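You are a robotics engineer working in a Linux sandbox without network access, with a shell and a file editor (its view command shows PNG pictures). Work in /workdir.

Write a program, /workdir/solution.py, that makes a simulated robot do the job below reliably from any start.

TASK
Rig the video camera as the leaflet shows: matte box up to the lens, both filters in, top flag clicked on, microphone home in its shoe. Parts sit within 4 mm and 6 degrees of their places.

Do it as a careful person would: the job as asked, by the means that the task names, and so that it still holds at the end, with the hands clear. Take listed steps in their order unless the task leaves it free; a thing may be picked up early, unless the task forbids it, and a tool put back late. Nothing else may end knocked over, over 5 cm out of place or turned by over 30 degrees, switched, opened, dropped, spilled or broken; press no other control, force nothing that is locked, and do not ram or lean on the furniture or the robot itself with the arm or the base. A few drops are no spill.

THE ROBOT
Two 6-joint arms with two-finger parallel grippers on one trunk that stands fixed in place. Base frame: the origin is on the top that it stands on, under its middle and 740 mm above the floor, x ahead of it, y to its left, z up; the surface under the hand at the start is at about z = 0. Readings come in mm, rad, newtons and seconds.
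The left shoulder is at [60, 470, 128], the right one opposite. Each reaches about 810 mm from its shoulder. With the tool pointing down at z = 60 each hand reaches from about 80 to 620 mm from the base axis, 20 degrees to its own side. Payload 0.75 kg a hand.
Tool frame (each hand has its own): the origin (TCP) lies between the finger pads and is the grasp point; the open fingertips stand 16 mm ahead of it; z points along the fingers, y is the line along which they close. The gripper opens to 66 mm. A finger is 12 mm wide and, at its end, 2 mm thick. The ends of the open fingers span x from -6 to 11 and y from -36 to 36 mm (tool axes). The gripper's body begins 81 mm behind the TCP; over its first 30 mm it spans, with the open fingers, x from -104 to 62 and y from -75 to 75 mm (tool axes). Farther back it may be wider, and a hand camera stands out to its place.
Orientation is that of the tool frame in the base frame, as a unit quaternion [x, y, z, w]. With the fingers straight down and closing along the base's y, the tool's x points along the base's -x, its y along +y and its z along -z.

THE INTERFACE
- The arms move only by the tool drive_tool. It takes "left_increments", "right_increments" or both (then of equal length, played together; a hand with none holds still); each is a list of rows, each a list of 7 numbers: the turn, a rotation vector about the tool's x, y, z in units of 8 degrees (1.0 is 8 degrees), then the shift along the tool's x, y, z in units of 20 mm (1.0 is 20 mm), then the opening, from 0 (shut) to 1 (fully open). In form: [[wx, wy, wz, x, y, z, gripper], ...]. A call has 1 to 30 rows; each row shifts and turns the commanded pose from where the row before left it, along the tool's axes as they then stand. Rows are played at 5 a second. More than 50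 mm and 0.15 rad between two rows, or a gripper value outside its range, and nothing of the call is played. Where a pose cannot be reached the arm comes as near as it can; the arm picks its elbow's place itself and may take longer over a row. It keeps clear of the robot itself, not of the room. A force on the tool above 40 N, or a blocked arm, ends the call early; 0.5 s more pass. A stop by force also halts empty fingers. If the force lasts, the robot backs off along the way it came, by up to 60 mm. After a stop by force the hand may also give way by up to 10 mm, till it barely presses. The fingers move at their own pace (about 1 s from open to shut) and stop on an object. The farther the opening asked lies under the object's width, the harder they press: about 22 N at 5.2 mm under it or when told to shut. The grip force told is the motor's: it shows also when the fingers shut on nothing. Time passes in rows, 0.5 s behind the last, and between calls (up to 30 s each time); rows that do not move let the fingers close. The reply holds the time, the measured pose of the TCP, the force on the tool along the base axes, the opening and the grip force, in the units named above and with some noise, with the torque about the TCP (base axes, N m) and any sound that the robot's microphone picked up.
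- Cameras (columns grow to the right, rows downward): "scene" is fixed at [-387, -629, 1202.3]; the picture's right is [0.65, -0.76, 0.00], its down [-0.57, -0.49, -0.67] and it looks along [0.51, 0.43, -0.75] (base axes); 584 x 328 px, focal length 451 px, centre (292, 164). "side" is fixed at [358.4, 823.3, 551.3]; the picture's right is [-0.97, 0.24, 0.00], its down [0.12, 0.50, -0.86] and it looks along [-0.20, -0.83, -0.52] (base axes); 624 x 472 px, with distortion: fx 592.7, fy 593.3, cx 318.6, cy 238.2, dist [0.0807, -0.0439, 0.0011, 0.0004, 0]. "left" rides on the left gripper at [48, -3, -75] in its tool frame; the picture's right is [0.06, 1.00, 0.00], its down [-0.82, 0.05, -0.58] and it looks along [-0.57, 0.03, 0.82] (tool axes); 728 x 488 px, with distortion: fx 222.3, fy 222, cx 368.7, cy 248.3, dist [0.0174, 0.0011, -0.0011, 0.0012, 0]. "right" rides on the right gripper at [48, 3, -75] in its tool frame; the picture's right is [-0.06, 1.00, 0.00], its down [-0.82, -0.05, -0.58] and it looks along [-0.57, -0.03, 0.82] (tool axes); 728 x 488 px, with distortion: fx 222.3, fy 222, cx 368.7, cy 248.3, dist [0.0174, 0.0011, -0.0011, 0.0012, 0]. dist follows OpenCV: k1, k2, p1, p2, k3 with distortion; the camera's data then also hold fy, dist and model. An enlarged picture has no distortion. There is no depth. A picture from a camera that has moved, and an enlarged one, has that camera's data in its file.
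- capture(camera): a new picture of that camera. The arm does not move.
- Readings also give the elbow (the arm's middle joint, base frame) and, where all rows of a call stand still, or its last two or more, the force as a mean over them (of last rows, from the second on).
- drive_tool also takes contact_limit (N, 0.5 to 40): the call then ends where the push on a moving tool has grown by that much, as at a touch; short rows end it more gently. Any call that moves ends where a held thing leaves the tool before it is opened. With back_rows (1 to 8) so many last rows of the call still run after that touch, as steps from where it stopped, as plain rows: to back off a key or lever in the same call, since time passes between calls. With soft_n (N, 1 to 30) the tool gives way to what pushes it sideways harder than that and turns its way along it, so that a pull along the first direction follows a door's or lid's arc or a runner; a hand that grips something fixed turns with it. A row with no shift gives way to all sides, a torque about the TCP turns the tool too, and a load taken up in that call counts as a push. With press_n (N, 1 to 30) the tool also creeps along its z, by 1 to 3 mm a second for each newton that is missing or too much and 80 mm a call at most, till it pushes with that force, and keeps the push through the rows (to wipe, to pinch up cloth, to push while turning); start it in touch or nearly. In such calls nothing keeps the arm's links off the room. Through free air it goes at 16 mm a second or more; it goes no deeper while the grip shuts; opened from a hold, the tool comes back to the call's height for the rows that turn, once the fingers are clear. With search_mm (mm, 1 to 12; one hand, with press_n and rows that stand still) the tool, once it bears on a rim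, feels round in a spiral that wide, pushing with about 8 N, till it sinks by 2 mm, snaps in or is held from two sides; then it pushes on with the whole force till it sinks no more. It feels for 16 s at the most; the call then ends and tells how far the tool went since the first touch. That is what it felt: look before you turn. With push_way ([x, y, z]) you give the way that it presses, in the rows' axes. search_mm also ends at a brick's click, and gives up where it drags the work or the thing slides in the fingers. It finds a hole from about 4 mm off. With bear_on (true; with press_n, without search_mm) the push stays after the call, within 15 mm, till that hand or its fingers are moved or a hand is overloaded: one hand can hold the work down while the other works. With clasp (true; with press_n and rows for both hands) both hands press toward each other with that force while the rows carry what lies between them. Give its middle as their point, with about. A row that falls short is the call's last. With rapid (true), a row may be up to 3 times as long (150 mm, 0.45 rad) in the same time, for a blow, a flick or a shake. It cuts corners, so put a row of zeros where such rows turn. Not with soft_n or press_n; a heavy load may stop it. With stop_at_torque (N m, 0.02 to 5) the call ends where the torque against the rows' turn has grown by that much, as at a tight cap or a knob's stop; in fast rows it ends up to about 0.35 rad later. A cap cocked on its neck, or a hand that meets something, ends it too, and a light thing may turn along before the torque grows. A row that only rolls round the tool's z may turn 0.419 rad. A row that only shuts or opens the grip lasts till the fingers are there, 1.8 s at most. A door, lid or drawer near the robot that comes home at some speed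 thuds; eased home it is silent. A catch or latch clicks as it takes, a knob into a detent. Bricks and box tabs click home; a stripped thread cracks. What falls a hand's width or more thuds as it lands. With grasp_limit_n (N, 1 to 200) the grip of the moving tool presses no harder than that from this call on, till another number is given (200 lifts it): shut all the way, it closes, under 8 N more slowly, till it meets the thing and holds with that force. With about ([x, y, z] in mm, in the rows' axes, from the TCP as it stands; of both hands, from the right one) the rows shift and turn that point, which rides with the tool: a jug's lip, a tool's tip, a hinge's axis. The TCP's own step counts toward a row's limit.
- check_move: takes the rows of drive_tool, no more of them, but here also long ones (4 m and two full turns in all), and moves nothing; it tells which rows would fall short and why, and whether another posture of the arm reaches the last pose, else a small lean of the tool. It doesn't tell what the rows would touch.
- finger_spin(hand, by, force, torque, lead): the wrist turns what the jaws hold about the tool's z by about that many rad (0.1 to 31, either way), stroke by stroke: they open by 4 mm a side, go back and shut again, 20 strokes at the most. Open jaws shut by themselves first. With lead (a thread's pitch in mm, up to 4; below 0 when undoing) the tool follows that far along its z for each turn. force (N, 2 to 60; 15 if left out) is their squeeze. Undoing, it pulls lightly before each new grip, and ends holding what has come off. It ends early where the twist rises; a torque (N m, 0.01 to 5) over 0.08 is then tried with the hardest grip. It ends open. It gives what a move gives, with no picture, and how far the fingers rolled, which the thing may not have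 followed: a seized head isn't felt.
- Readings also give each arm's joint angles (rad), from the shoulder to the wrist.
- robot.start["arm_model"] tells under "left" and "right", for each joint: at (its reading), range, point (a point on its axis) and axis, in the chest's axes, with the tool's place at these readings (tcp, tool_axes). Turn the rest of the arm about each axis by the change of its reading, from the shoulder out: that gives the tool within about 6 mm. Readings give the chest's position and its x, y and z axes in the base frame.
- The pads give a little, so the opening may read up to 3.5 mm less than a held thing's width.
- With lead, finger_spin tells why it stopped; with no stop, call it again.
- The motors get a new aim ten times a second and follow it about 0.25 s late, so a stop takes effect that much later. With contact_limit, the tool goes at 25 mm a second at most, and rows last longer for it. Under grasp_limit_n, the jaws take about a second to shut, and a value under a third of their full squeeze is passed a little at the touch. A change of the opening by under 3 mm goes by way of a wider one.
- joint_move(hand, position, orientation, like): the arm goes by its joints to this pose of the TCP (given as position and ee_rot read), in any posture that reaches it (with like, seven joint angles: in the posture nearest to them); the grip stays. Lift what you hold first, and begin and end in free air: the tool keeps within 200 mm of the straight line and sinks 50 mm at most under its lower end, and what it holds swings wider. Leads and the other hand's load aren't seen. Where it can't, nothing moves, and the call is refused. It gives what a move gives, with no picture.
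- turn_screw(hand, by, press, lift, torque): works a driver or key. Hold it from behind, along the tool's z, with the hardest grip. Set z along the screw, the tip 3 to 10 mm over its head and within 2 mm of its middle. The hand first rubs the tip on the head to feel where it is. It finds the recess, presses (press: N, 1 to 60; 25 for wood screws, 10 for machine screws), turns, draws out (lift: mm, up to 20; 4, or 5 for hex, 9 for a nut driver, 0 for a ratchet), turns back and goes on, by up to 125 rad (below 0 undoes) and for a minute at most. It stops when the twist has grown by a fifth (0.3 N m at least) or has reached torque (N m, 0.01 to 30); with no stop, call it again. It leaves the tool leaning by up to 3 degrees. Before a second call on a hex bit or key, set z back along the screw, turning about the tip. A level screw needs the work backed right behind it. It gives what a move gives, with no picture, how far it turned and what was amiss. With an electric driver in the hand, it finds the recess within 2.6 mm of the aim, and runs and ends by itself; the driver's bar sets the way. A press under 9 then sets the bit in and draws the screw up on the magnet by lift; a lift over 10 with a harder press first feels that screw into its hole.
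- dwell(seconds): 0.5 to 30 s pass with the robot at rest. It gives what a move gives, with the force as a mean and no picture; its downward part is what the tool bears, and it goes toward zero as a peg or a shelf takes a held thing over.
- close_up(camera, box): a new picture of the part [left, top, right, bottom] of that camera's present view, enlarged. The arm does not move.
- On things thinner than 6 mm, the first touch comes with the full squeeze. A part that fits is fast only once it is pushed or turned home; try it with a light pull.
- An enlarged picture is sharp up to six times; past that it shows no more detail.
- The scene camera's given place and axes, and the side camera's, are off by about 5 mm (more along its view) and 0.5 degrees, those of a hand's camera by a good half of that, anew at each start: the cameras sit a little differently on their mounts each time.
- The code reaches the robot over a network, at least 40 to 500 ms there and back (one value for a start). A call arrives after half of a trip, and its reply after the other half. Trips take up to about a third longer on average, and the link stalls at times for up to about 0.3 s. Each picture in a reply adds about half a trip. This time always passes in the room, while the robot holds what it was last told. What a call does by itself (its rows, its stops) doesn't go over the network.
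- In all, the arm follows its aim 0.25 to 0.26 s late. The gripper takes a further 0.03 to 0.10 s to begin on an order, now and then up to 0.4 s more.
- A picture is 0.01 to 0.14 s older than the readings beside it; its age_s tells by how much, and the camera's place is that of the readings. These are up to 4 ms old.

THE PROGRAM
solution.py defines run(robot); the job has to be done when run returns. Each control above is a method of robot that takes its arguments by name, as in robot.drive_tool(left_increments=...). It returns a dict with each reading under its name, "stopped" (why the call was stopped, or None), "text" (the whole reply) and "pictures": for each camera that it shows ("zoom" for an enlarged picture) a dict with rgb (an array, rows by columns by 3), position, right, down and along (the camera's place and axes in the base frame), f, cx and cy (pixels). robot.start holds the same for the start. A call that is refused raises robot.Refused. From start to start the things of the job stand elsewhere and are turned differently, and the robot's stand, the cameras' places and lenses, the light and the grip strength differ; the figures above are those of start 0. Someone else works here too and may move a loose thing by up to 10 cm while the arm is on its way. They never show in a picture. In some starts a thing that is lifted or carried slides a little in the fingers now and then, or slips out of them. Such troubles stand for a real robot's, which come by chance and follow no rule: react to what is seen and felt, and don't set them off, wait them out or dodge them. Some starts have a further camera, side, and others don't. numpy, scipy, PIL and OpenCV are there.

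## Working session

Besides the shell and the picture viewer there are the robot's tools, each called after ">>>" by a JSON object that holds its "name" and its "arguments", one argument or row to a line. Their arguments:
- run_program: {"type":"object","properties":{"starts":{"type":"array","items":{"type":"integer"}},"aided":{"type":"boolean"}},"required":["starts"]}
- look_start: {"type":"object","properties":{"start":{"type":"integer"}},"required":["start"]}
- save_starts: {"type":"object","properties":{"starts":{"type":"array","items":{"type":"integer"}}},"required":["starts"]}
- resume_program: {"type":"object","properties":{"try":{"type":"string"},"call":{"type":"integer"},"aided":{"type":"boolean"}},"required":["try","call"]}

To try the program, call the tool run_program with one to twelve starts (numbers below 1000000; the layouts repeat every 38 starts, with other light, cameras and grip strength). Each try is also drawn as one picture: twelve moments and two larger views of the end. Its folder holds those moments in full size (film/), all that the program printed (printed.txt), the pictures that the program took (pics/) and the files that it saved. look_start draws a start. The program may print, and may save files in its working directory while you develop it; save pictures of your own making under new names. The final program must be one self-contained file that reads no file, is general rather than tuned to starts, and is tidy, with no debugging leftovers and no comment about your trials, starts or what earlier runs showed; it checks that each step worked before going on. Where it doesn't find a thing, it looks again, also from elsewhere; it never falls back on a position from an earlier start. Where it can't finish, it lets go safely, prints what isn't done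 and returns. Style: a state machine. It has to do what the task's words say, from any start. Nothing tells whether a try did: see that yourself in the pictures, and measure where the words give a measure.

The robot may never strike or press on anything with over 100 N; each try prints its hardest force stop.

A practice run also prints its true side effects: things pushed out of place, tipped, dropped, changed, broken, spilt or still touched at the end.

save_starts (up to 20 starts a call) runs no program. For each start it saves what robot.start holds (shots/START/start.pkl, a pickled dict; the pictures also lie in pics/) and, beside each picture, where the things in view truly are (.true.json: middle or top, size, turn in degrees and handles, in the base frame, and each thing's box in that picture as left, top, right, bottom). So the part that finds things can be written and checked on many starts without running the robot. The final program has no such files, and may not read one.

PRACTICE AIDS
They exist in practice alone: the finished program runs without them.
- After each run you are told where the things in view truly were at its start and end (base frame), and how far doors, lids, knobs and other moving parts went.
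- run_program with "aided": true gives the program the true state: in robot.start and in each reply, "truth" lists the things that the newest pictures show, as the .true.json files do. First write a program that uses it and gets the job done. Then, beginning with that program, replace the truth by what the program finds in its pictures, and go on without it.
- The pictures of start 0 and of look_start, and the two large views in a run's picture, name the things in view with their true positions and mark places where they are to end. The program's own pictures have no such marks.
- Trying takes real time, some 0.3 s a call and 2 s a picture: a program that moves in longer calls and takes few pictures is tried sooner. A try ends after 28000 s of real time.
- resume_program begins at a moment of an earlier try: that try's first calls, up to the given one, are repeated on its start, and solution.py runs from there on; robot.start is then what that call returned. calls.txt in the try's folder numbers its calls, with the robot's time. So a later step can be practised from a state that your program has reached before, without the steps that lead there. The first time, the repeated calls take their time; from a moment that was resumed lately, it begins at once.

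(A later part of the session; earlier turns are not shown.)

```bash
cd /workdir; cat src/d_image.py src/e_arm.py
```

```text
# ---------------------------------------------------------------- pictures

class Lens:
    """How a camera maps points to pixels."""

    def __init__(self, f, size=(600, 600), centre=(300, 300), dist=np.zeros(5)):
        self.width, self.height = size
        self.f, self.centre, self.dist = f * np.ones(2), np.array(centre, float), np.array(dist, float)

    def bend(self, xy):
        k1, k2, p1, p2, k3 = self.dist
        x, y = xy[..., 0], xy[..., 1]
        r2 = np.minimum(x * x + y * y, 4.5)
        radial = 1 + r2 * (k1 + r2 * (k2 + r2 * k3))
        return np.stack([x * radial + 2 * p1 * x * y + p2 * (r2 + 2 * x * x),
                         y * radial + 2 * p2 * x * y + p1 * (r2 + 2 * y * y)], -1)

    def project(self, P):
        xy = np.clip(P[..., :2] / np.maximum(P[..., 2:], 1e-3), -50, 50)
        return (self.bend(xy) if self.dist.any() else xy) * self.f + self.centre

    def rays(self, uv):
        seen = (np.asarray(uv, float) - self.centre) / self.f
        xy = seen.copy()
        for _ in range(6):
            xy += seen - self.bend(xy)
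        return np.concatenate([xy, np.ones_like(xy[..., :1])], -1)

    def inside(self, uv, margin=3):
        return ((uv >= margin) & (uv <= [self.width - 1 - margin, self.height - 1 - margin])).all(-1)


def tone(rgb):
    """Brightness on a scale that brings out edges in the dark."""
    return 60 * np.log(rgb + 40)


class Picture(Lens):
    """A picture with its edge finding."""

    BINS = 12

    def __init__(self, data):
        self.rgb = np.asarray(data['rgb'], np.float32)
        super().__init__([data['f'], data.get('fy', data['f'])], self.rgb.shape[1::-1],
                         (data['cx'] - 0.5, data['cy'] - 0.5), data.get('dist', np.zeros(5)))
        self.cache = {}

    def edge_maps(self, slack):
        """For each direction, how near (on the scale of slack pixels) each place is to an edge that runs that way."""
        cell = 1 if slack < 3 else 2
        if ('ridges', cell) not in self.cache:
            self.cache['ridges', cell] = self.ridges(cell)
        if slack not in self.cache:
            strength, angle = self.cache['ridges', cell]
            maps = np.zeros((self.BINS,) + strength.shape, np.float32)
            for k in range(self.BINS):
                runs = abs((angle - np.pi * k / self.BINS + np.pi / 2) % np.pi - np.pi / 2) < 0.3
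                for level in (1.0, 2.5):
                    far = cv2.distanceTransform(np.uint8(~(runs & (strength > level))), cv2.DIST_L2, 3)
                    maps[k] += 0.5 * np.exp(-0.5 * np.minimum(far * (cell / slack), 9) ** 2)
                maps[k] -= 0.7 * cv2.blur(maps[k], (int(12 * slack / cell) | 1,) * 2)
            maps[:, [0, -1]] = maps[:, :, [0, -1]] = 0.1
            self.cache[slack] = maps
        return self.cache[slack], cell

    def ridges(self, cell):
        smooth = cv2.GaussianBlur(tone(self.rgb), (0, 0), 0.5 + 0.5 * cell)[::cell, ::cell]
        gx, gy = (cv2.Scharr(smooth, cv2.CV_32F, *d) / 32 for d in ((1, 0), (0, 1)))
        xx, yy, xy = (gx * gx).sum(2), (gy * gy).sum(2), (gx * gy).sum(2)
        size, angle = np.sqrt(xx + yy), 0.5 * np.arctan2(2 * xy, xx - yy)
        v, u = np.indices(size.shape, np.float32)
        crest = np.ones(size.shape, bool)
        for side in (1, -1):
            crest &= size >= cv2.remap(size, u + side * np.cos(angle), v + side * np.sin(angle), cv2.INTER_LINEAR)
        floor = cv2.medianBlur(np.uint8(np.minimum(size * 40, 255)), 21) / np.float32(40)
        return crest * size / (0.7 + 2.2 * np.minimum(floor, 1.5)), angle

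    def closeness(self, uv, normal, slack):
        """Edge support for points uv (..., n, 2) whose edges have the given normals."""
        maps, cell = self.edge_maps(slack)
        k = np.rint(np.arctan2(normal[..., 1], normal[..., 0]) * self.BINS / np.pi).astype(int) % self.BINS
        u = np.clip(uv[..., 0] / cell + 0.5, 0, maps.shape[2] - 1).astype(int)
        v = np.clip(uv[..., 1] / cell + 0.5, 0, maps.shape[1] - 1).astype(int)
        return maps[k, v, u]

    def crossings(self, uv, normal, reach):
        """The three clearest edges across each point's normal: their distances in pixels and their clearness, 0 to 1."""
        steps = np.arange(-reach - 4, reach + 5)
        tangent = normal[:, ::-1] * [1, -1]
        profile = 0
        for aside in (-2.4, -1.2, 0, 1.2, 2.4):
            at = np.float32((uv + aside * tangent)[:, None] + steps[:, None] * normal[:, None])
            profile = profile + cv2.remap(self.rgb, at, None, cv2.INTER_LINEAR, borderMode=cv2.BORDER_REPLICATE) / 5
        slope, contrast = (norm(2 * (p[:, 3:-1] - p[:, 1:-3]) + p[:, 4:] - p[:, :-4]) / 8 for p in (profile, tone(profile)))
        left, mid, right = slope[:, :-2], slope[:, 1:-1], slope[:, 2:]
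        noise = 0.45 + 1.8 * np.minimum(np.percentile(contrast, 30, axis=1, keepdims=True), 0.8)
        size = np.where((mid >= left) & (mid > right) & (contrast[:, 1:-1] > noise), contrast[:, 1:-1], 0)
        where = steps[3:-3] + 0.5 * (right - left) / np.maximum(2 * mid - left - right, 1e-6)
        best = np.argsort(-size, 1)[:, :3]
        size, where = np.take_along_axis(size, best, 1), np.take_along_axis(where, best, 1)
        clear = np.clip((size / noise - 1) / 1.5, 0, 1) * np.sqrt(size / np.maximum(size[:, :1], 1e-6))
        return np.where(size > 0, where, 0), clear


class Sight:
    """The edge points of a shape as one picture should show them, with how they move as the shape does."""

    def __init__(self, picture, shape, T, blockers=(), most=600, spacing=3.5):
        eye = inv(T)[:3, 3]
        P, rim, facing = shape.contour(eye)
        k, P, rim = np.flatnonzero(facing), P[facing], rim[facing]
        C = apply(T, P)
        uv = picture.project(C)
        run = picture.project(C + 0.1 * shape.rows[k, 3:6] @ T[:3, :3].T) - uv
        lot = (k * 0.618034) % 1 / np.clip(norm(run) * 10 * shape.STEP / spacing, 1e-6, 1.0)
        in_frame = picture.inside(uv) & (C[:, 2] > 20)
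        keep = in_frame & (lot < 1)
        keep &= lot < 2.5 * most / max(keep.sum(), 1)
        keep[keep] = shape.unhidden(eye, k[keep], P[keep])
        open_to_view = keep.sum()
        for other, B, grow in blockers:
            keep[keep] = other.hit(inv(B)[:3, 3], apply(inv(B), C[keep] - (0.5 + grow) * unit(C[keep])), grow) > 1
        self.share = keep.sum() / max(open_to_view, 1) * in_frame.sum() / max(len(k), 1)
        if keep.sum() > most:
            keep &= lot < np.sort(lot[keep])[most]
        self.index, self.points, self.rim, self.uv = k[keep], P[keep], rim[keep], uv[keep]
        self.normal = unit(run[keep])[:, ::-1] * [1, -1]
        self.scale = picture.f[0] / C[keep, 2]
        self.weight = shape.rows[self.index, 11] * np.where(self.rim, 1.0, 0.5)
        self.blur = np.where(self.rim, 0.08, 0.1 + 0.5 * shape.rows[self.index, 10]) * self.scale
        edge = shape.rows[self.index, 13].astype(int)
        self.precision = self.weight / (0.3 + 0.5 * np.bincount(edge)[edge] * (0.04 + self.blur ** 2))
        slide = np.stack([picture.project(C[keep] + 0.01 * T[:3, i]) - self.uv for i in range(3)], -1) * 100
        self.flow = np.concatenate([slide, np.cross(self.points[:, None], slide)], -1)
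        self.across = np.einsum('ni,nij->nj', self.normal, self.flow)

    def __len__(self):
        return len(self.uv)


# -------------------------------------------------------------------- arms

OTHER = {'left': 'right', 'right': 'left'}
NO_PUSH = np.zeros((2, 3))


class Setback(Exception):
    """A step did not work."""


class Arm:
    """Kinematics and joint-space motion of one arm; both arms count their angles the same way round."""

    GIVE = np.array([6.0, 3.4, 3.2, 15.0, 5.0, 20.0]) * 1e-3        # rad per N m
    FRICTION = np.array([4.2, 2.0, 6.5, 2.0, 2.5, 3.5]) * 1e-3      # rad
    LEVER = np.array([450, 500, 350, 200, 200, 50])
    FULL_GAP = 66.0

    def __init__(self, robot, name):
        self.robot, self.name = robot, name
        model, used = robot.start['arm_model'][name], [0, 1, 3, 4, 5, 6]
        shoulder, elbow, wrist = np.array(model['point'])[[1, 3, 5]]
        self.shoulder = shoulder + np.round(robot.start['chest position'])
        self.upper, self.fore, self.tool = norm(elbow - shoulder), norm(wrist - elbow), norm(model['tcp'] - wrist)
        self.crook = model['at'][3] - np.arccos(unit(elbow - shoulder) @ unit(wrist - elbow))
        self.low, self.high = np.array(model['range'])[used].T + [[0.1], [-0.1]]
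        self.low[2], self.low[4] = self.crook + 0.3, 0.2
        self.clicked = False
        self.take(robot.start)
        self.aim, self.opening, self.aim_known = self.reading, self.gap, False
        self.learnt = np.zeros((6, 2))
        self.learnt_doubt = np.tile(np.diag([2e-3, 1.2e-3]) ** 2, (6, 1, 1))

    def frames(self, q):
        """The tool's pose, and each joint's axis with a point on it."""
        waist = rot(q[0] * Z)
        elbow = self.shoulder + self.upper * waist @ rot((q[1] + self.crook) * Y) @ Z
        fore = waist @ rot((q[1] + q[2]) * Y) @ rot(q[3] * Z)
        wrist = elbow + self.fore * fore[:, 2]
        R = fore @ rot(q[4] * Y) @ rot(q[5] * Z)
        axes = np.array([Z, waist[:, 1], waist[:, 1], fore[:, 2], fore[:, 1], R[:, 2]])
        points = np.array([self.shoulder, self.shoulder, elbow, wrist, wrist, wrist])
        return pose(R, wrist + self.tool * R[:, 2]), axes, points

    def forward(self, q):
        return self.frames(q)[0]

    def inverse(self, T):
        w = T[:3, 3] - self.tool * T[:3, 2] - self.shoulder
        bend = np.arccos(np.clip((w @ w - self.upper ** 2 - self.fore ** 2) / (2 * self.upper * self.fore), -1, 1))
        lean = np.arctan2(np.hypot(w[0], w[1]), w[2])
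        lean -= np.arctan2(self.fore * np.sin(bend), self.upper + self.fore * np.cos(bend))
        waist = np.arctan2(w[1], w[0])
        R = (rot(waist * Z) @ rot((lean + bend) * Y)).T @ T[:3, :3]
        return np.array([waist, lean - self.crook, bend + self.crook, np.arctan2(R[1, 2], R[0, 2]),
                         np.arccos(np.clip(R[2, 2], -1, 1)), np.arctan2(R[2, 1], -R[2, 0])])

    def leeway(self, q):
        """How far the joints stay from the ends of their useful range."""
        return min((q - self.low).min(), (self.high - q).min())

    def take(self, reply):
        self.note(pose(Rotation.from_quat(reply[self.name + '_ee_rot']).as_matrix(), reply[self.name + '_position']))
        self.gap = reply[self.name + '_finger_gap']
        self.clicked |= any(sound in reply['text'].lower() for sound in ('click', 'snap'))

    def note(self, reading):
        self.reading, self.q = reading, self.inverse(reading)

    def row(self, A, B):
        """The row that takes the tool from one pose to another."""
        step = offset(inv(A) @ B)
        return np.r_[step[3:] / (8 * DEG), step[:3] / 20, np.clip(self.opening / self.FULL_GAP, 0, 1)].tolist()

    def allows(self, q):
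        """Whether the robot lets the arm take this posture, and not too near its own body."""
        poses = [self.aim] + [self.forward(step) for step in np.linspace(self.q, self.aim_for(q), 12)]
        rows = [self.row(A, B) for A, B in zip(poses, poses[1:])]
        return f' {len(rows)} (' not in self.robot.check_move(**{self.name + '_increments': rows})['text']

    def play(self, aims):
        """Sends a row for each set of joint angles; tells why the robot stopped early, if it did."""
        rows = []
        for q in aims:
            T = self.forward(q)
            step, self.aim = offset(inv(self.aim) @ T), T
            n = int(max(norm(step[:3]) / 48, norm(step[3:]) / 0.145)) + 1
            rows += [self.row(nudge(step * k / n), nudge(step * (k + 1) / n)) for k in range(n)]
        known, self.aim_known = self.aim_known, False
        for first in range(0, len(rows), 30):
            reply = self.robot.drive_tool(**{self.name + '_increments': rows[first:first + 30]})
            self.take(reply)
            if reply['stopped'] or 'as far as the arm can' in reply['text']:
                self.aim = self.forward(self.aim_for(self.q))
                return reply['stopped'] or 'out of reach'
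        self.aim_known = known
        return None

    def anchor(self):
        """Rows count from the commanded pose, which only a move to a given pose makes known. Needs free air."""
        T = self.forward(self.aim_for(self.q))
        try:
            self.take(self.robot.joint_move(hand=self.name, position=T[:3, 3].tolist(),
                                            orientation=Rotation.from_matrix(T[:3, :3]).as_quat().tolist()))
        except self.robot.Refused:
            return
        self.aim, self.aim_known = T, True

    def aim_for(self, q, way=0.0, push=NO_PUSH):
        """The command that brings the joints to q against weight and friction, and pushes: a force, a tool point."""
        T, axes, points = self.frames(q)
        torque = np.cross(axes, apply(T, push[1]) - points) @ push[0] / 1000
        for last, at, weight in ((2, points[1:3].mean(0), 7.8), (3, points[2:4].mean(0), 7.4), (6, apply(T, (-15, 0, -120)), 6.9)):
            torque[:last] += np.cross(axes, at - points)[:last, 2] * weight / 1000
        friction = self.FRICTION + self.learnt[:, 1]
        friction[1] += 1.3e-3 * abs(torque[1])
        return q + self.GIVE * torque + self.learnt[:, 0] + way * friction

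    def grip(self, opening):
        self.opening = opening
        self.play([self.aim_for(self.q)] * 5)

    def between(self, a, b, mm, angle):
        """Joint angles from a to b, in steps of the tool no longer than given."""
        poses = [self.forward(a + s * (b - a)) for s in np.linspace(0, 1, 7)]
        steps = np.array([offset(inv(A) @ B) for A, B in zip(poses, poses[1:])])
        n = int(np.ceil(6 * max(norm(steps[:, :3]).max() / mm, norm(steps[:, 3:]).max() / angle) + 1e-9))
        return [a + (b - a) * k / n for k in range(1, n + 1)]

    def travel(self, stations, pace=30.0):
        """Goes through the stations, starting and stopping gently."""
        if not self.aim_known:
            self.anchor()
        aims, a = [], self.q
        for b in stations:
            n = len(self.between(a, b, pace, pace * 0.0045)) + 2
            speed = np.minimum(np.minimum(np.arange(1, n + 1), np.arange(n, 0, -1)), 3)
            aims += [self.aim_for(a + s * (b - a)) for s in np.cumsum(speed) / speed.sum()]
            a = b
        stopped = self.play(aims + aims[-1:])
        if stopped:
            raise Setback(f'the {self.name} arm was stopped on its way ({stopped})')

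    def creep(self, stations, pace=3.0, free=True, push=NO_PUSH):
        """Moves finely: each joint is aimed ahead by what its friction takes, and relaxed at the end.

        In free air the result also refines what is known of each joint's sag and friction.
        """
        aims, a, way = [], self.q, np.zeros(6)
        for b in stations:
            turned = np.where(abs(b - a) * self.LEVER > 0.05, np.sign(b - a), way)
            steps = ([a] if (turned != way)[:3].any() else []) + self.between(a, b, pace, pace * 0.008)
            aims += [self.aim_for(q, turned, push) for q in steps]
            a, way = b, turned
        stopped = self.play(aims + aims[-1:] * 2 + [self.aim_for(a, 0.0, push)])
        for j in np.flatnonzero(way) if free and not stopped else ():
            row, doubt = np.array([1, way[j]]), self.learnt_doubt[j]
            doubt += np.diag([5e-4, 2.5e-4]) ** 2
            gain = doubt @ row / (row @ doubt @ row + 2e-3 ** 2)
            doubt -= np.outer(gain, row @ doubt)
            learnt = self.learnt[j] + gain * np.clip(a[j] - self.q[j], -8e-3, 8e-3)
            self.learnt[j] = np.clip(learnt, (-8e-3, -1.5e-3), (8e-3, 4e-3))
        return stopped
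```

```bash
cd /workdir; cat src/f_world.py src/g_search.py
```

```text
# ---------------------------------------------------------------- estimate

class Fit:
    """The pose T of a shape in a camera's frame that best matches a picture's edges, near a guess."""

    def __init__(self, picture, shape, guess, covariance, blockers):
        self.picture, self.shape, self.guess, self.blockers = picture, shape, guess, blockers
        self.stiffness = np.linalg.inv(covariance)
        self.T, self.information, self.merit = guess, np.zeros((6, 6)), -np.inf
        self.quality = self.count = self.share = self.surprise = 0
        for start in self.candidates(guess, np.linalg.cholesky(covariance)):
            self.refine(start)

    def fair(self):
        """Whether enough edges agree; the farther from the guess, the more it takes."""
        return self.quality > 0.55 and self.count > 24 + 3 * min(self.surprise, 20)

    def candidates(self, T, root):
        """A few rough poses, from a random search that narrows step by step."""
        sight = Sight(self.picture, self.shape, T, self.blockers, most=220)
        self.count = len(sight)
        if len(sight) < 12:
            return []
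        random = np.random.default_rng(0)
        flow = sight.flow @ root
        power, modes = np.linalg.eigh(np.einsum('nik,nil->kl', flow, flow) / len(sight))
        pixels = np.sqrt(np.maximum(power, 1e-9))
        flow = np.float32(flow @ modes).reshape(-1, 6).T
        z = random.normal(size=(3000 if pixels[-1] > 8 else 600, 6)) * np.where(pixels > 0.7, 1.3, 0.5)
        z[0] = 0
        wide = pixels[-1] > 20
        for slack in [s for s in (16, 8, 4, 2) if s <= max(2, pixels[-1]) and not (wide and s == 2)]:
            for _ in range(3):
                uv = sight.uv + (z @ flow).reshape(len(z), -1, 2)
                score = self.picture.closeness(uv, sight.normal, slack) @ sight.weight / sight.weight.sum()
                z = z[np.argsort(0.003 * (z * z).sum(1) - score)]
                leaders = z[distinct(z[:300] * pixels, 0.8 * slack, 14)]
                jitter = random.normal(size=(36 * len(leaders), 6)) * np.minimum(0.6, 0.5 * slack / pixels)
                z = np.vstack([leaders, np.repeat(leaders, 36, 0) + jitter])
        poses = [T @ nudge(root @ modes @ leader) for leader in leaders[distinct(leaders * pixels, 3, 3)]]
        if wide:
            narrow = root @ modes * np.minimum(0.8, 7 / pixels)
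            return [closer for rough in poses[:2] for closer in self.candidates(rough, narrow)[:2]]
        return poses

    def refine(self, T):
        for width in (3.0, 1.8, 1.2):
            sight = Sight(self.picture, self.shape, T, self.blockers)
            if len(sight) < 12:
                return
            where, clear = self.picture.crossings(sight.uv, sight.normal, int(2 * width) + 3)
            n, J = np.arange(len(sight)), sight.across
            gone, step = offset(inv(self.guess) @ T), np.zeros(6)
            for _ in range(4):
                agree = clear * np.exp(-0.5 * ((where - (J @ step)[:, None]) / np.hypot(width, sight.blur)[:, None]) ** 2)
                pick = agree.argmax(1)
                weight = agree[n, pick] * sight.precision
                information = J.T @ (J * weight[:, None])
                step = np.linalg.solve(information + self.stiffness, J.T @ (weight * where[n, pick]) - self.stiffness @ gone)
            T = T @ nudge(step)
        quality = agree[n, pick] @ sight.weight / sight.weight.sum()
        surprise = (gone + step) @ self.stiffness @ (gone + step)
        merit = quality - 0.002 * surprise - 2 / len(sight)
        if merit > self.merit:
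            self.T, self.information, self.merit = T, information, merit
            self.quality, self.count, self.share, self.surprise = quality, len(sight), sight.share, surprise


def distinct(points, apart, most):
    """The numbers of the first points that each lie that far from all earlier chosen ones."""
    chosen, free = [], np.ones(len(points), bool)
    while free.any() and len(chosen) < most:
        chosen.append(free.argmax())
        free &= norm(points - points[chosen[-1]]) > apart
    return chosen


def seen_from(C, blockers):
    back = inv(C)
    return [(shape, back @ T, grow) for shape, T, grow in blockers]


class World:
    """One Kalman filter over the poses of things and cameras and the errors of the arms' readings."""

    OFFSET = np.array([1.2, 0.8, 1.0, 4.0, 2.0, 2.0]) * DEG
    PLAY = np.array([0.06, 0.06, 0.08, 0.25, 0.15, 0.25]) * DEG
    SAG = np.array([0.4, 0.5, 0.4]) * DEG
    FOOTING = np.array([3.0, 3.0, 1.5])

    def __init__(self, arms):
        self.arms = arms
        self.value, self.slot, self.parent, self.P = {}, {}, {}, np.zeros((0, 0))
        self.posture = {hand: arm.q for hand, arm in arms.items()}
        for hand in arms:
            self.put(hand, np.zeros(18), np.r_[self.OFFSET, self.PLAY, self.SAG, self.FOOTING])
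        for name in SHAPES:
            self.put(name, IN_STAND.get(name, np.eye(4)), spread6((0.7, 0.7, 0.3), (0.2, 1.5, 0.7)),
                     'stand' if name in IN_STAND else None)
        self.lost = set(SHAPES) - set(IN_STAND)

    def put(self, name, value, spread, parent=None):
        if name not in self.slot:
            self.slot[name] = len(self.P) + np.arange(len(spread))
            self.P = np.pad(self.P, (0, len(spread)))
        k = self.slot[name]
        self.P[k, :] = self.P[:, k] = 0
        self.P[k, k] = np.square(spread)
        self.value[name], self.parent[name] = value if name in self.arms else nudge(offset(value)), parent

    def state(self):
        return {name: value.copy() for name, value in self.value.items()}, dict(self.parent), self.P.copy()

    def restore(self, state):
        self.value, self.parent, self.P = state

    def loosen(self, name, spread, about=np.eye(4)):
        """Allows that a thing has moved by so much in the frame `about`, which is given in its own."""
        root = adjoint(about) * spread
        self.P[np.ix_(self.slot[name], self.slot[name])] += root @ root.T

    def unsettle(self, name, mm=5.0, degrees=5.0):
        """Allows that a thing has shifted where it is, and what it stands on has shifted on the table."""
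        root = self.root(name)
        if root in SHAPES:
            self.loosen(root, spread6((mm, mm, 0), (0, 0, degrees)), pose(self.value[root][:3, :3].T, SHAPES[root].middle))
        if root != name:
            self.loosen(name, spread6(mm, degrees), shift(*SHAPES[name].middle))

    def attach(self, name, parent):
        T, G = self.relation(name, parent)
        F = np.eye(len(self.P))
        F[self.slot[name]] = G
        self.P = F @ self.P @ F.T
        self.value[name], self.parent[name] = nudge(offset(T)), parent

    def things(self):
        """The things whose places are known."""
        return [name for name in SHAPES if self.root(name) not in self.lost]

    def root(self, name):
        return self.root(self.parent[name]) if self.parent[name] else name

    def follow_arms(self):
        """The play in the joints changes as they move."""
        for hand, arm in self.arms.items():
            keep = np.exp(-0.02 - abs(arm.q - self.posture[hand]).max() / 0.25)
            self.posture[hand] = arm.q
            k = self.slot[hand][6:12]
            self.value[hand][6:12] *= keep
            self.P[k, :] *= keep
            self.P[:, k] *= keep
            self.P[k, k] += (1 - keep ** 2) * self.PLAY ** 2

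    @staticmethod
    def joint_errors(q):
        """How the true joint angles differ from those read, per unit of each error term."""
        upper, fore, tool = np.sin([q[1] + 0.2, q[1] + q[2], q[1] + q[2] + q[4] * np.cos(q[3])])
        sag = np.zeros((6, 3))
        sag[[1, 2, 4], [0, 1, 2]] = 0.7 * upper + 0.5 * fore + 0.1 * tool - 0.6, fore + 0.2 * tool - 0.9, tool
        return np.c_[np.eye(6), np.eye(6), sag, np.zeros((6, 3))]

    def hand_frames(self, hand, q):
        T, axes, points = self.arms[hand].frames(q + self.joint_errors(q) @ self.value[hand])
        footing = self.value[hand][15:]
        return shift(*footing) @ T, axes, points + footing

    def joints_for(self, hand, T):
        """The joint readings at which the hand truly has the pose T."""
        q = self.arms[hand].inverse(shift(*-self.value[hand][15:]) @ T)
        return q - self.joint_errors(q - self.value[hand][:6]) @ self.value[hand]

    def locate(self, name):
        """A frame's pose, and how it moves, in its own axes, with the filter's state."""
        if name is None:
            return np.eye(4), np.zeros((6, len(self.P)))
        if name in self.arms:
            q = self.arms[name].q
            T, axes, points = self.hand_frames(name, q)
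            own = np.r_[np.cross(points, axes).T, axes.T] @ self.joint_errors(q)
            own[:3, 15:] = np.eye(3)
            J = np.zeros((6, len(self.P)))
            J[:, self.slot[name]] = adjoint(inv(T)) @ own
            return T, J
        T, J = self.locate(self.parent[name])
        J = adjoint(inv(self.value[name])) @ J
        J[:, self.slot[name]] += np.eye(6)
        return T @ self.value[name], J

    def relation(self, name, frame):
        (A, JA), (B, JB) = self.locate(name), self.locate(frame)
        T = inv(B) @ A
        return T, JA - adjoint(inv(T)) @ JB

    def where(self, name, frame=None):
        return self.relation(name, frame)[0]

    def covariance(self, name, frame):
        G = self.relation(name, frame)[1]
        return G @ self.P @ G.T + np.diag(spread6(0.01, 0.005) ** 2)

    def correct(self, name, frame, T, information):
        """Takes in that the thing has the pose T in the frame, with the given information matrix."""
        moved = np.zeros(len(self.P))
        for _ in range(3):
            now, G = self.relation(name, frame)
            gain = self.P @ G.T @ information @ np.linalg.inv(np.eye(6) + G @ self.P @ G.T @ information)
            step = gain @ (offset(inv(now) @ T) + G @ moved) - moved
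            moved += step
            for key, value in self.value.items():
                d = step[self.slot[key]]
                self.value[key] = value + d if key in self.arms else value @ nudge(d)
        self.P = self.P - gain @ G @ self.P
        self.P = (self.P + self.P.T) / 2

    def limbs(self, hand, q):
        shoulder, elbow, wrist = self.hand_frames(hand, q)[2][1:4]
        found = [(PEDESTAL, shift(*shoulder))]
        for a, b in ((shoulder, elbow), (elbow, wrist)):
            u, v = spokes(unit(b - a), 4)[:2]
            found.append((LIMB, pose(np.c_[u, v, unit(b - a)], a)))
        return found

    def shape(self, name):
        return hand_shape(round(self.arms[name].gap)) if name in self.arms else SHAPES[name]

    def blockers(self, name, camera, absent=None):
        """All that may stand between a camera and a thing: shapes, poses and margins."""
        found = [(TRUNK, np.eye(4), 6.0)]
        for hand in sorted(set(self.arms) - {absent}):
            found += [(shape, T, 6.0) for shape, T in self.limbs(hand, self.arms[hand].q)]
            if hand != name:
                found.append((self.shape(hand), self.where(hand), 0.7 if camera == hand else 2.0))
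        return found + [(SHAPES[other], self.where(other), 0.0 if other in ('stand', 'box') else 0.3)
                        for other in self.things() if other != name]

    def fit(self, picture, eye, name, extra=0.0, within=1e3 * np.eye(6)):
        """Fits a thing as far from its estimate as the doubt and `extra` allow, but not much beyond `within`."""
        shape = self.shape(name)
        slack, bound = (adjoint(shift(*shape.middle)) @ root for root in (np.diag(spread6(0.5, 0.4) + extra), within))
        covariance = 2 * self.covariance(name, eye) + slack @ slack.T
        covariance = np.linalg.inv(np.linalg.inv(covariance) + np.linalg.inv(bound @ bound.T))
        blockers = seen_from(self.where(eye), self.blockers(name, self.parent[eye]))
        return Fit(picture, shape, self.where(name, eye), covariance, blockers)

    def absorb(self, fit, eye, name):
        """Takes a fit in, less the pull of its guess, and with no more trust than the models deserve."""
        H = fit.information + 1e-4 * fit.stiffness
        gone = offset(inv(fit.guess) @ fit.T)
        T = fit.T @ nudge(np.linalg.solve(H + 0.3 * fit.stiffness, fit.stiffness @ gone))
        middle = fit.shape.middle
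        root = np.c_[adjoint(shift(*middle)) * spread6(0.08, 0.05), np.r_[0.003 * (inv(T)[:3, 3] - middle), 0, 0, 0]]
        self.correct(name, eye, T, np.linalg.inv(np.linalg.inv(H) + root @ root.T))


# ------------------------------------------------------------------ search

class Search:
    """Where a thing that rests on the table may be, going by the colours and edges in one picture."""

    TABLE = np.array([(-40, 680), (-640, 560)])
    CELL = 80

    def __init__(self, world, picture, eye, name, table=None):
        self.picture, self.shape, self.camera = picture, SHAPES[name], world.where(eye)
        self.blockers = seen_from(self.camera, world.blockers(name, world.parent[eye]))
        coarse = picture.rgb[::4, ::4]
        rays = picture.rays(np.indices(coarse.shape[:2]).reshape(2, -1).T[:, ::-1] * 4 + 1.5)
        ground = rays * np.minimum(self.camera[2, 3] / np.maximum(-rays @ self.camera[2, :3], 1e-6), 4000)[:, None]
        hit = np.min([shape.hit(inv(B)[:3, 3], apply(inv(B), ground), grow + 3) for shape, B, grow in self.blockers], 0)
        bare = (hit > 1) & (abs(apply(self.camera, ground) - [280, 0, 0]) < [300, 520, 1]).all(1)
        self.table = np.median(coarse.reshape(-1, 3)[bare | ~bare.any()], 0) + 1 if table is None else table
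        depth = np.where(hit > 1, np.inf, hit * ground[:, 2] + 5).reshape(coarse.shape[:2])
        self.known = cv2.resize(depth, picture.rgb.shape[1::-1], interpolation=cv2.INTER_NEAREST)
        self.known[[0, -1]] = self.known[:, [0, -1]] = 0
        self.stains = self.paint_maps()

    def paint_maps(self):
        """For each paint, how much each pixel looks like it, with the table's colour taken out."""
        rgb = cv2.GaussianBlur(self.picture.rgb, (0, 0), 0.8) / self.table
        light = rgb.mean(2)
        r, g, b = np.moveaxis(rgb, 2, 0) / (light + 0.1)
        plain = np.maximum((b - r - 0.05) / 0.12, (0.42 - light) / 0.15)
        maps = {'plain': np.minimum(plain, (0.8 - abs(r - b)) / 0.3), 'paper': np.minimum(b - r - 0.04, light - 0.3) / 0.1,
                'red': np.minimum(r - g - 0.3, 0.5 * (r - g) + b - g) / 0.25, 'blue': (b - r - 0.45) / 0.25,
                'orange': np.minimum(r - g - 0.25, g - b - 0.2) / 0.2}
        maps['plain'][np.isfinite(self.known) & (maps['plain'] > 0.3)] = np.nan
        return {paint: np.clip(value, 0, 1) for paint, value in maps.items()}

    def pixels(self, P):
        """The pixels of points in the camera's frame, as places and as indices, and which are out of sight."""
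        uv = self.picture.project(P)
        u, v = (np.clip(uv[..., k] + 0.5, 0, self.known.shape[1 - k] - 1).astype(int) for k in (0, 1))
        return uv, (v, u), self.known[v, u] < abs(P[..., 2])

    def stain(self, T, shifts=np.zeros((1, 3)), unseen=0.35):
        """How well the colours agree with the thing at T in the camera's frame, for each shift of it."""
        shares = []
        for paint, P in self.shape.flesh.items():
            _, index, hidden = self.pixels(apply(T, P) + shifts[:, None])
            value = self.stains[paint][index]
            shares.append(np.where(hidden | np.isnan(value), unseen, value).mean(1))
        return np.mean(shares, 0)

    def sweep(self, starts, gate=0.45):
        """The likeliest poses first, of those that come from turning and shifting these within a cell of the table."""
        back, found = inv(self.camera), []
        for start in starts:
            middle = apply(start, self.shape.middle)
            depth = apply(back, middle)[2]
            scale = self.picture.f[0] / max(depth, 80)
            slack = min((1.5, 3, 6, 12), key=lambda s: abs(np.log(s / scale / (2 + 0.045 * self.shape.reach))))
            n = int(np.ceil(self.CELL * scale / slack / 1.2))
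            shifts = corners(*[((np.arange(n) + 0.5) / n - 0.5) * self.CELL] * 2, [0]) @ back[:3, :3].T
            poses = [back @ shift(*middle) @ turn(yaw * DEG * Z) @ shift(*-middle) @ start for yaw in range(0, 360, 15)]
            if depth < 40 or max(self.stain(T, shifts[::3]).max() for T in poses[::5]) < gate - 0.03:
                continue
            for T in poses:
                stain = self.stain(T, shifts)
                if stain.max() > gate:
                    near, stain = shifts[stain > gate], stain[stain > gate]
                    score = self.support(T, near, near[stain.argmax()], slack) + 0.5 * stain
                    found.append((score.max(), self.camera @ shift(*near[score.argmax()]) @ T))
        return [T for _, T in sorted(found, key=lambda entry: -entry[0])]

    def support(self, T, shifts, typical, slack):
        """How well the edges agree with the thing at T in the camera's frame, for each shift of it."""
        sight = Sight(self.picture, self.shape, shift(*typical) @ T, most=120, spacing=1)
        if len(sight) < 12:
            return 0.0
        uv, _, hidden = self.pixels(apply(T, sight.points) + shifts[:, None])
        edges = np.where(hidden, 0.15, self.picture.closeness(uv, sight.normal, slack))
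        return edges @ sight.weight / sight.weight.sum() * np.sqrt(sight.share)

    def centred(self, rest, point):
        return shift(*(point - apply(rest, self.shape.middle)[:len(point)])) @ rest

    def all_over(self, rests, area=TABLE):
        """Starts for a sweep of the area."""
        cells = corners(*[np.arange(low + self.CELL / 2, high, self.CELL) for low, high in area])
        return [self.centred(rest, cell) for rest in rests for cell in cells]

    def in_line(self, rests, point):
        """Starts for a sweep round the line of sight through the point."""
        eye, heights = self.camera[:3, 3], [apply(rest, self.shape.middle)[2] for rest in rests]
        return [self.centred(rest, eye + (point - eye) * (eye[2] - z) / max(eye[2] - point[2], 1)) for rest, z in zip(rests, heights)]
```

```bash
cd /workdir; cat src/g_vision.py src/h_plan.py
```

```text
# ------------------------------------------------------------------ vision

def camera_pose(data):
    u, _, v = np.linalg.svd(np.c_[data['right'], data['down'], data['along']])
    return pose(u @ v, data['position'])


def eye_of(camera):
    return camera + ' eye'


class Vision:
    """Takes pictures and feeds what they show to the estimate."""

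    def __init__(self, robot, world):
        self.robot, self.world = robot, world
        self.lens, self.mount = {}, {}
        for camera, data in robot.start['pictures'].items():
            self.lens[camera] = Picture(data)
            if camera in world.arms:
                self.mount[camera] = inv(world.arms[camera].reading) @ camera_pose(data)
                world.put(eye_of(camera), self.mount[camera], spread6((1.6, 1.6, 2.9), 0.3), camera)
                self.match(self.lens[camera], camera, camera)
            else:
                world.put(eye_of(camera), camera_pose(data), spread6((4, 4, 8), 0.45))
        self.fixed = [camera for camera in self.lens if camera not in self.mount]

    def shoot(self, camera, points=None):
        """A new picture, enlarged to the given points of the base frame; None if they are out of view."""
        lens = self.lens[camera]
        if points is None:
            data = self.robot.capture(camera=camera)['pictures'][camera]
        else:
            C = apply(inv(self.world.where(eye_of(camera))), points)
            full = np.array([lens.width, lens.height])
            uv = np.clip(lens.project(C[C[:, 2] > 10]), 0, full)
            if not len(uv) or np.ptp(uv, axis=0).min() < 3:
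                return None
            size = full * np.clip((np.ptp(uv, axis=0) + 14) / full, 1 / 6, 0.99).max()
            low = np.clip((uv.min(0) + uv.max(0) - size) / 2, 0.5, full - size - 0.5)
            data = self.robot.close_up(camera=camera, box=np.r_[low, low + size].round(1).tolist())['pictures']['zoom']
        if camera in self.mount:
            self.world.arms[camera].note(camera_pose(data) @ inv(self.mount[camera]))
        self.world.follow_arms()
        return Picture(data)

    def match(self, picture, camera, name):
        """Corrects a thing's pose by the picture, if it shows the thing about where it should be."""
        world, eye = self.world, eye_of(camera)
        fit = world.fit(picture, eye, name)
        if fit.count > 80 and (fit.quality < 0.65 or fit.surprise > 20) and name in SHAPES:
            wider = world.fit(picture, eye, name, extra=spread6(5, 5))
            telling = wider.share > 0.3 and wider.count > max(80, 0.7 * fit.count)
            if telling and wider.quality > max(0.62, fit.quality + 0.08 * (fit.surprise < 20) - 0.01):
                world.unsettle(name)
                fit = wider
        if fit.fair():
            world.absorb(fit, eye, name)
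        return fit.fair()

    def decide(self, name, parent, poses, spread, about, pictures):
        """Puts a thing at that one of several rough poses on `parent` which the pictures bear out best, if any.

        The poses are uncertain by `spread` in the frame `about`, which is given in the parent's.
        """
        world, best = self.world, (-np.inf, None)
        for T in poses:
            before, fits = world.state(), []
            world.put(name, T, np.zeros(6), parent)
            world.loosen(name, spread, inv(T) @ about)
            for camera in filter(pictures.get, pictures):
                fits.append(world.fit(pictures[camera], eye_of(camera), name))
                if fits[-1].fair():
                    world.absorb(fits[-1], eye_of(camera), name)
            score = sum((fit.quality - 0.4) * fit.count ** 0.3 for fit in fits)
            if score > best[0] and any(fit.quality > 0.66 and fit.count > 50 and fit.surprise < 15 for fit in fits):
                best = score, world.state()
            world.restore(before)
        if best[1]:
            world.restore(best[1])
        return bool(best[1])

    def look(self, camera, names, points=None):
        """Looks at the things, or at these points of them; tells which were seen."""
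        if points is None:
            points = np.vstack([apply(self.world.where(name), SHAPES[name].points) for name in names])
        picture = self.shoot(camera, points)
        return [name for name in names if picture and self.match(picture, camera, name)]


# ---------------------------------------------------------------- planning

def separation(a, A, b, B, enough):
    """About how far apart two placed shapes are, if it is less than `enough`."""
    T = inv(B) @ A
    if -b.depth(apply(T, [a.middle]))[0] - a.reach > enough or -a.depth(apply(inv(T), [b.middle]))[0] - b.reach > enough:
        return enough
    return min(enough, -b.depth(apply(T, a.skin)).max(), -a.depth(apply(inv(T), b.skin)).max())


class Room:
    """The space that one arm can move in: with what it carries, or empty and opened to a given gap."""

    AMPLE = 28.0

    def __init__(self, world, hand, gap=None, alone=False, reserved=()):
        self.world, self.hand, self.arm = world, hand, world.arms[hand]
        self.carried = [(hand_shape(round(gap or self.arm.gap)), np.eye(4))] + ([] if gap else self.load(hand))
        self.fixed = [(TRUNK, np.eye(4), 12.0)]
        self.fixed += [(SHAPES[name], world.where(name), 8.0 if name == 'leaflet' else 0.0) for name in world.things()
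                       if world.root(name) not in world.arms]
        other = OTHER[hand]
        for q in [] if alone else [world.arms[other].q, *reserved]:
            T = world.hand_frames(other, q)[0]
            self.fixed += [(shape, B, 15.0) for shape, B in world.limbs(other, q) + [(world.shape(other), T)]]
            self.fixed += [(shape, T @ B, 0.0) for shape, B in self.load(other)]

    def load(self, hand):
        return [(SHAPES[name], self.world.where(name, hand)) for name in SHAPES if self.world.root(name) == hand]

    def clearance(self, q):
        T = self.world.hand_frames(self.hand, q)[0]
        pedestal, upper, fore = self.world.limbs(self.hand, q)
        carried = [(shape, T @ B) for shape, B in self.carried]
        least = self.AMPLE
        for shape, A in carried:
            least = min(least, apply(A, shape.points)[:, 2].min())
            for own in (pedestal, upper):
                least = separation(shape, A, *own, least + 6) - 6
        for shape, A in carried + [upper, fore]:
            for other, B, margin in self.fixed:
                least = separation(shape, A, other, B, least + margin) - margin
        return least

    def raised(self, q, up, back):
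        """The posture with the wrist higher and drawn in, and the tool as it was if the wrist allows."""
        T, _, points = self.arm.frames(q)
        wrist = points[3] - self.arm.shoulder
        out = norm(wrist[:2])
        moved = np.r_[wrist[:2] * max(out - back, min(out, 230)) / out, min(wrist[2] + up, 470)]
        moved[:2] *= min(1, np.sqrt(580 ** 2 - moved[2] ** 2) / norm(moved[:2]))
        return np.clip(self.arm.inverse(shift(*(moved - wrist)) @ T), self.arm.low, self.arm.high)

    def route(self, goal, thorough=True):
        """Stations of a free way from where the arm is to the goal, or None."""
        a = self.arm.q
        nodes = np.array([a, goal] + [self.raised(a + s * (goal - a), up, back)
                                      for s in (0, 0.5, 1) for up in (40, 110, 220) for back in (0, 110, 300)])
        stations = self.link(nodes, self.AMPLE - 3)
        if stations is None and thorough:
            more = np.repeat(nodes[:2], 20, 0) + np.random.default_rng(0).normal(0, 0.25, (40, 6))
            more = [q for q in np.clip(more, self.arm.low, self.arm.high) if self.clearance(q) > 14]
            stations = self.link(np.array([*nodes, *more]), 12)
        return stations

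    def link(self, nodes, berth):
        """The shortest way from the first node to the second, by any of the others, that keeps that berth."""
        ends = np.array([self.clearance(q) for q in nodes[:2]])

        def free(i, j):
            for q in self.arm.between(nodes[i], nodes[j], 22, 0.15):
                needed = (ends - 3 + 0.1 * norm((q - nodes[:2]) * Arm.LEVER)).min()
                if self.clearance(q) < min(needed, berth):
                    return False
            return True

        cost, checked = cdist(nodes * Arm.LEVER, nodes * Arm.LEVER) + 60, set()
        for _ in range(4 * len(nodes)):
            before = dijkstra(cost, indices=1, return_predecessors=True)[1]
            path = [0]
            while before[path[-1]] >= 0:
                path.append(before[path[-1]])
            if len(path) == 1:
                break
            for leg in zip(path, path[1:]):
                if leg not in checked and not free(*leg):
                    cost[leg] = cost[leg[::-1]] = 0
                    break
                checked.add(leg)
            else:
                return nodes[path[1:]]
        return None

    def viewpoints(self, spot, distances, heights=(15, 30, 50, 75)):
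        """Postures in which the hand's camera has the spot in its free view, each with the camera's pose."""
        mount = self.world.where(eye_of(self.hand), self.hand)
        for distance, height, bearing, dip in itertools.product(distances, heights, range(0, 360, 15), (3, 20, 52)):
            R = rot(bearing * DEG * Z) @ rot((90 + height + dip) * DEG * Y)
            ray = rot(bearing * DEG * Z) @ rot(height * DEG * Y) @ X
            T = pose(R, spot - distance * ray - R @ mount[:3, 3])
            q = self.world.joints_for(self.hand, T)
            if self.arm.leeway(q) > 0.03 and abs(q[3]) < 2:
                yield q, T @ mount
```

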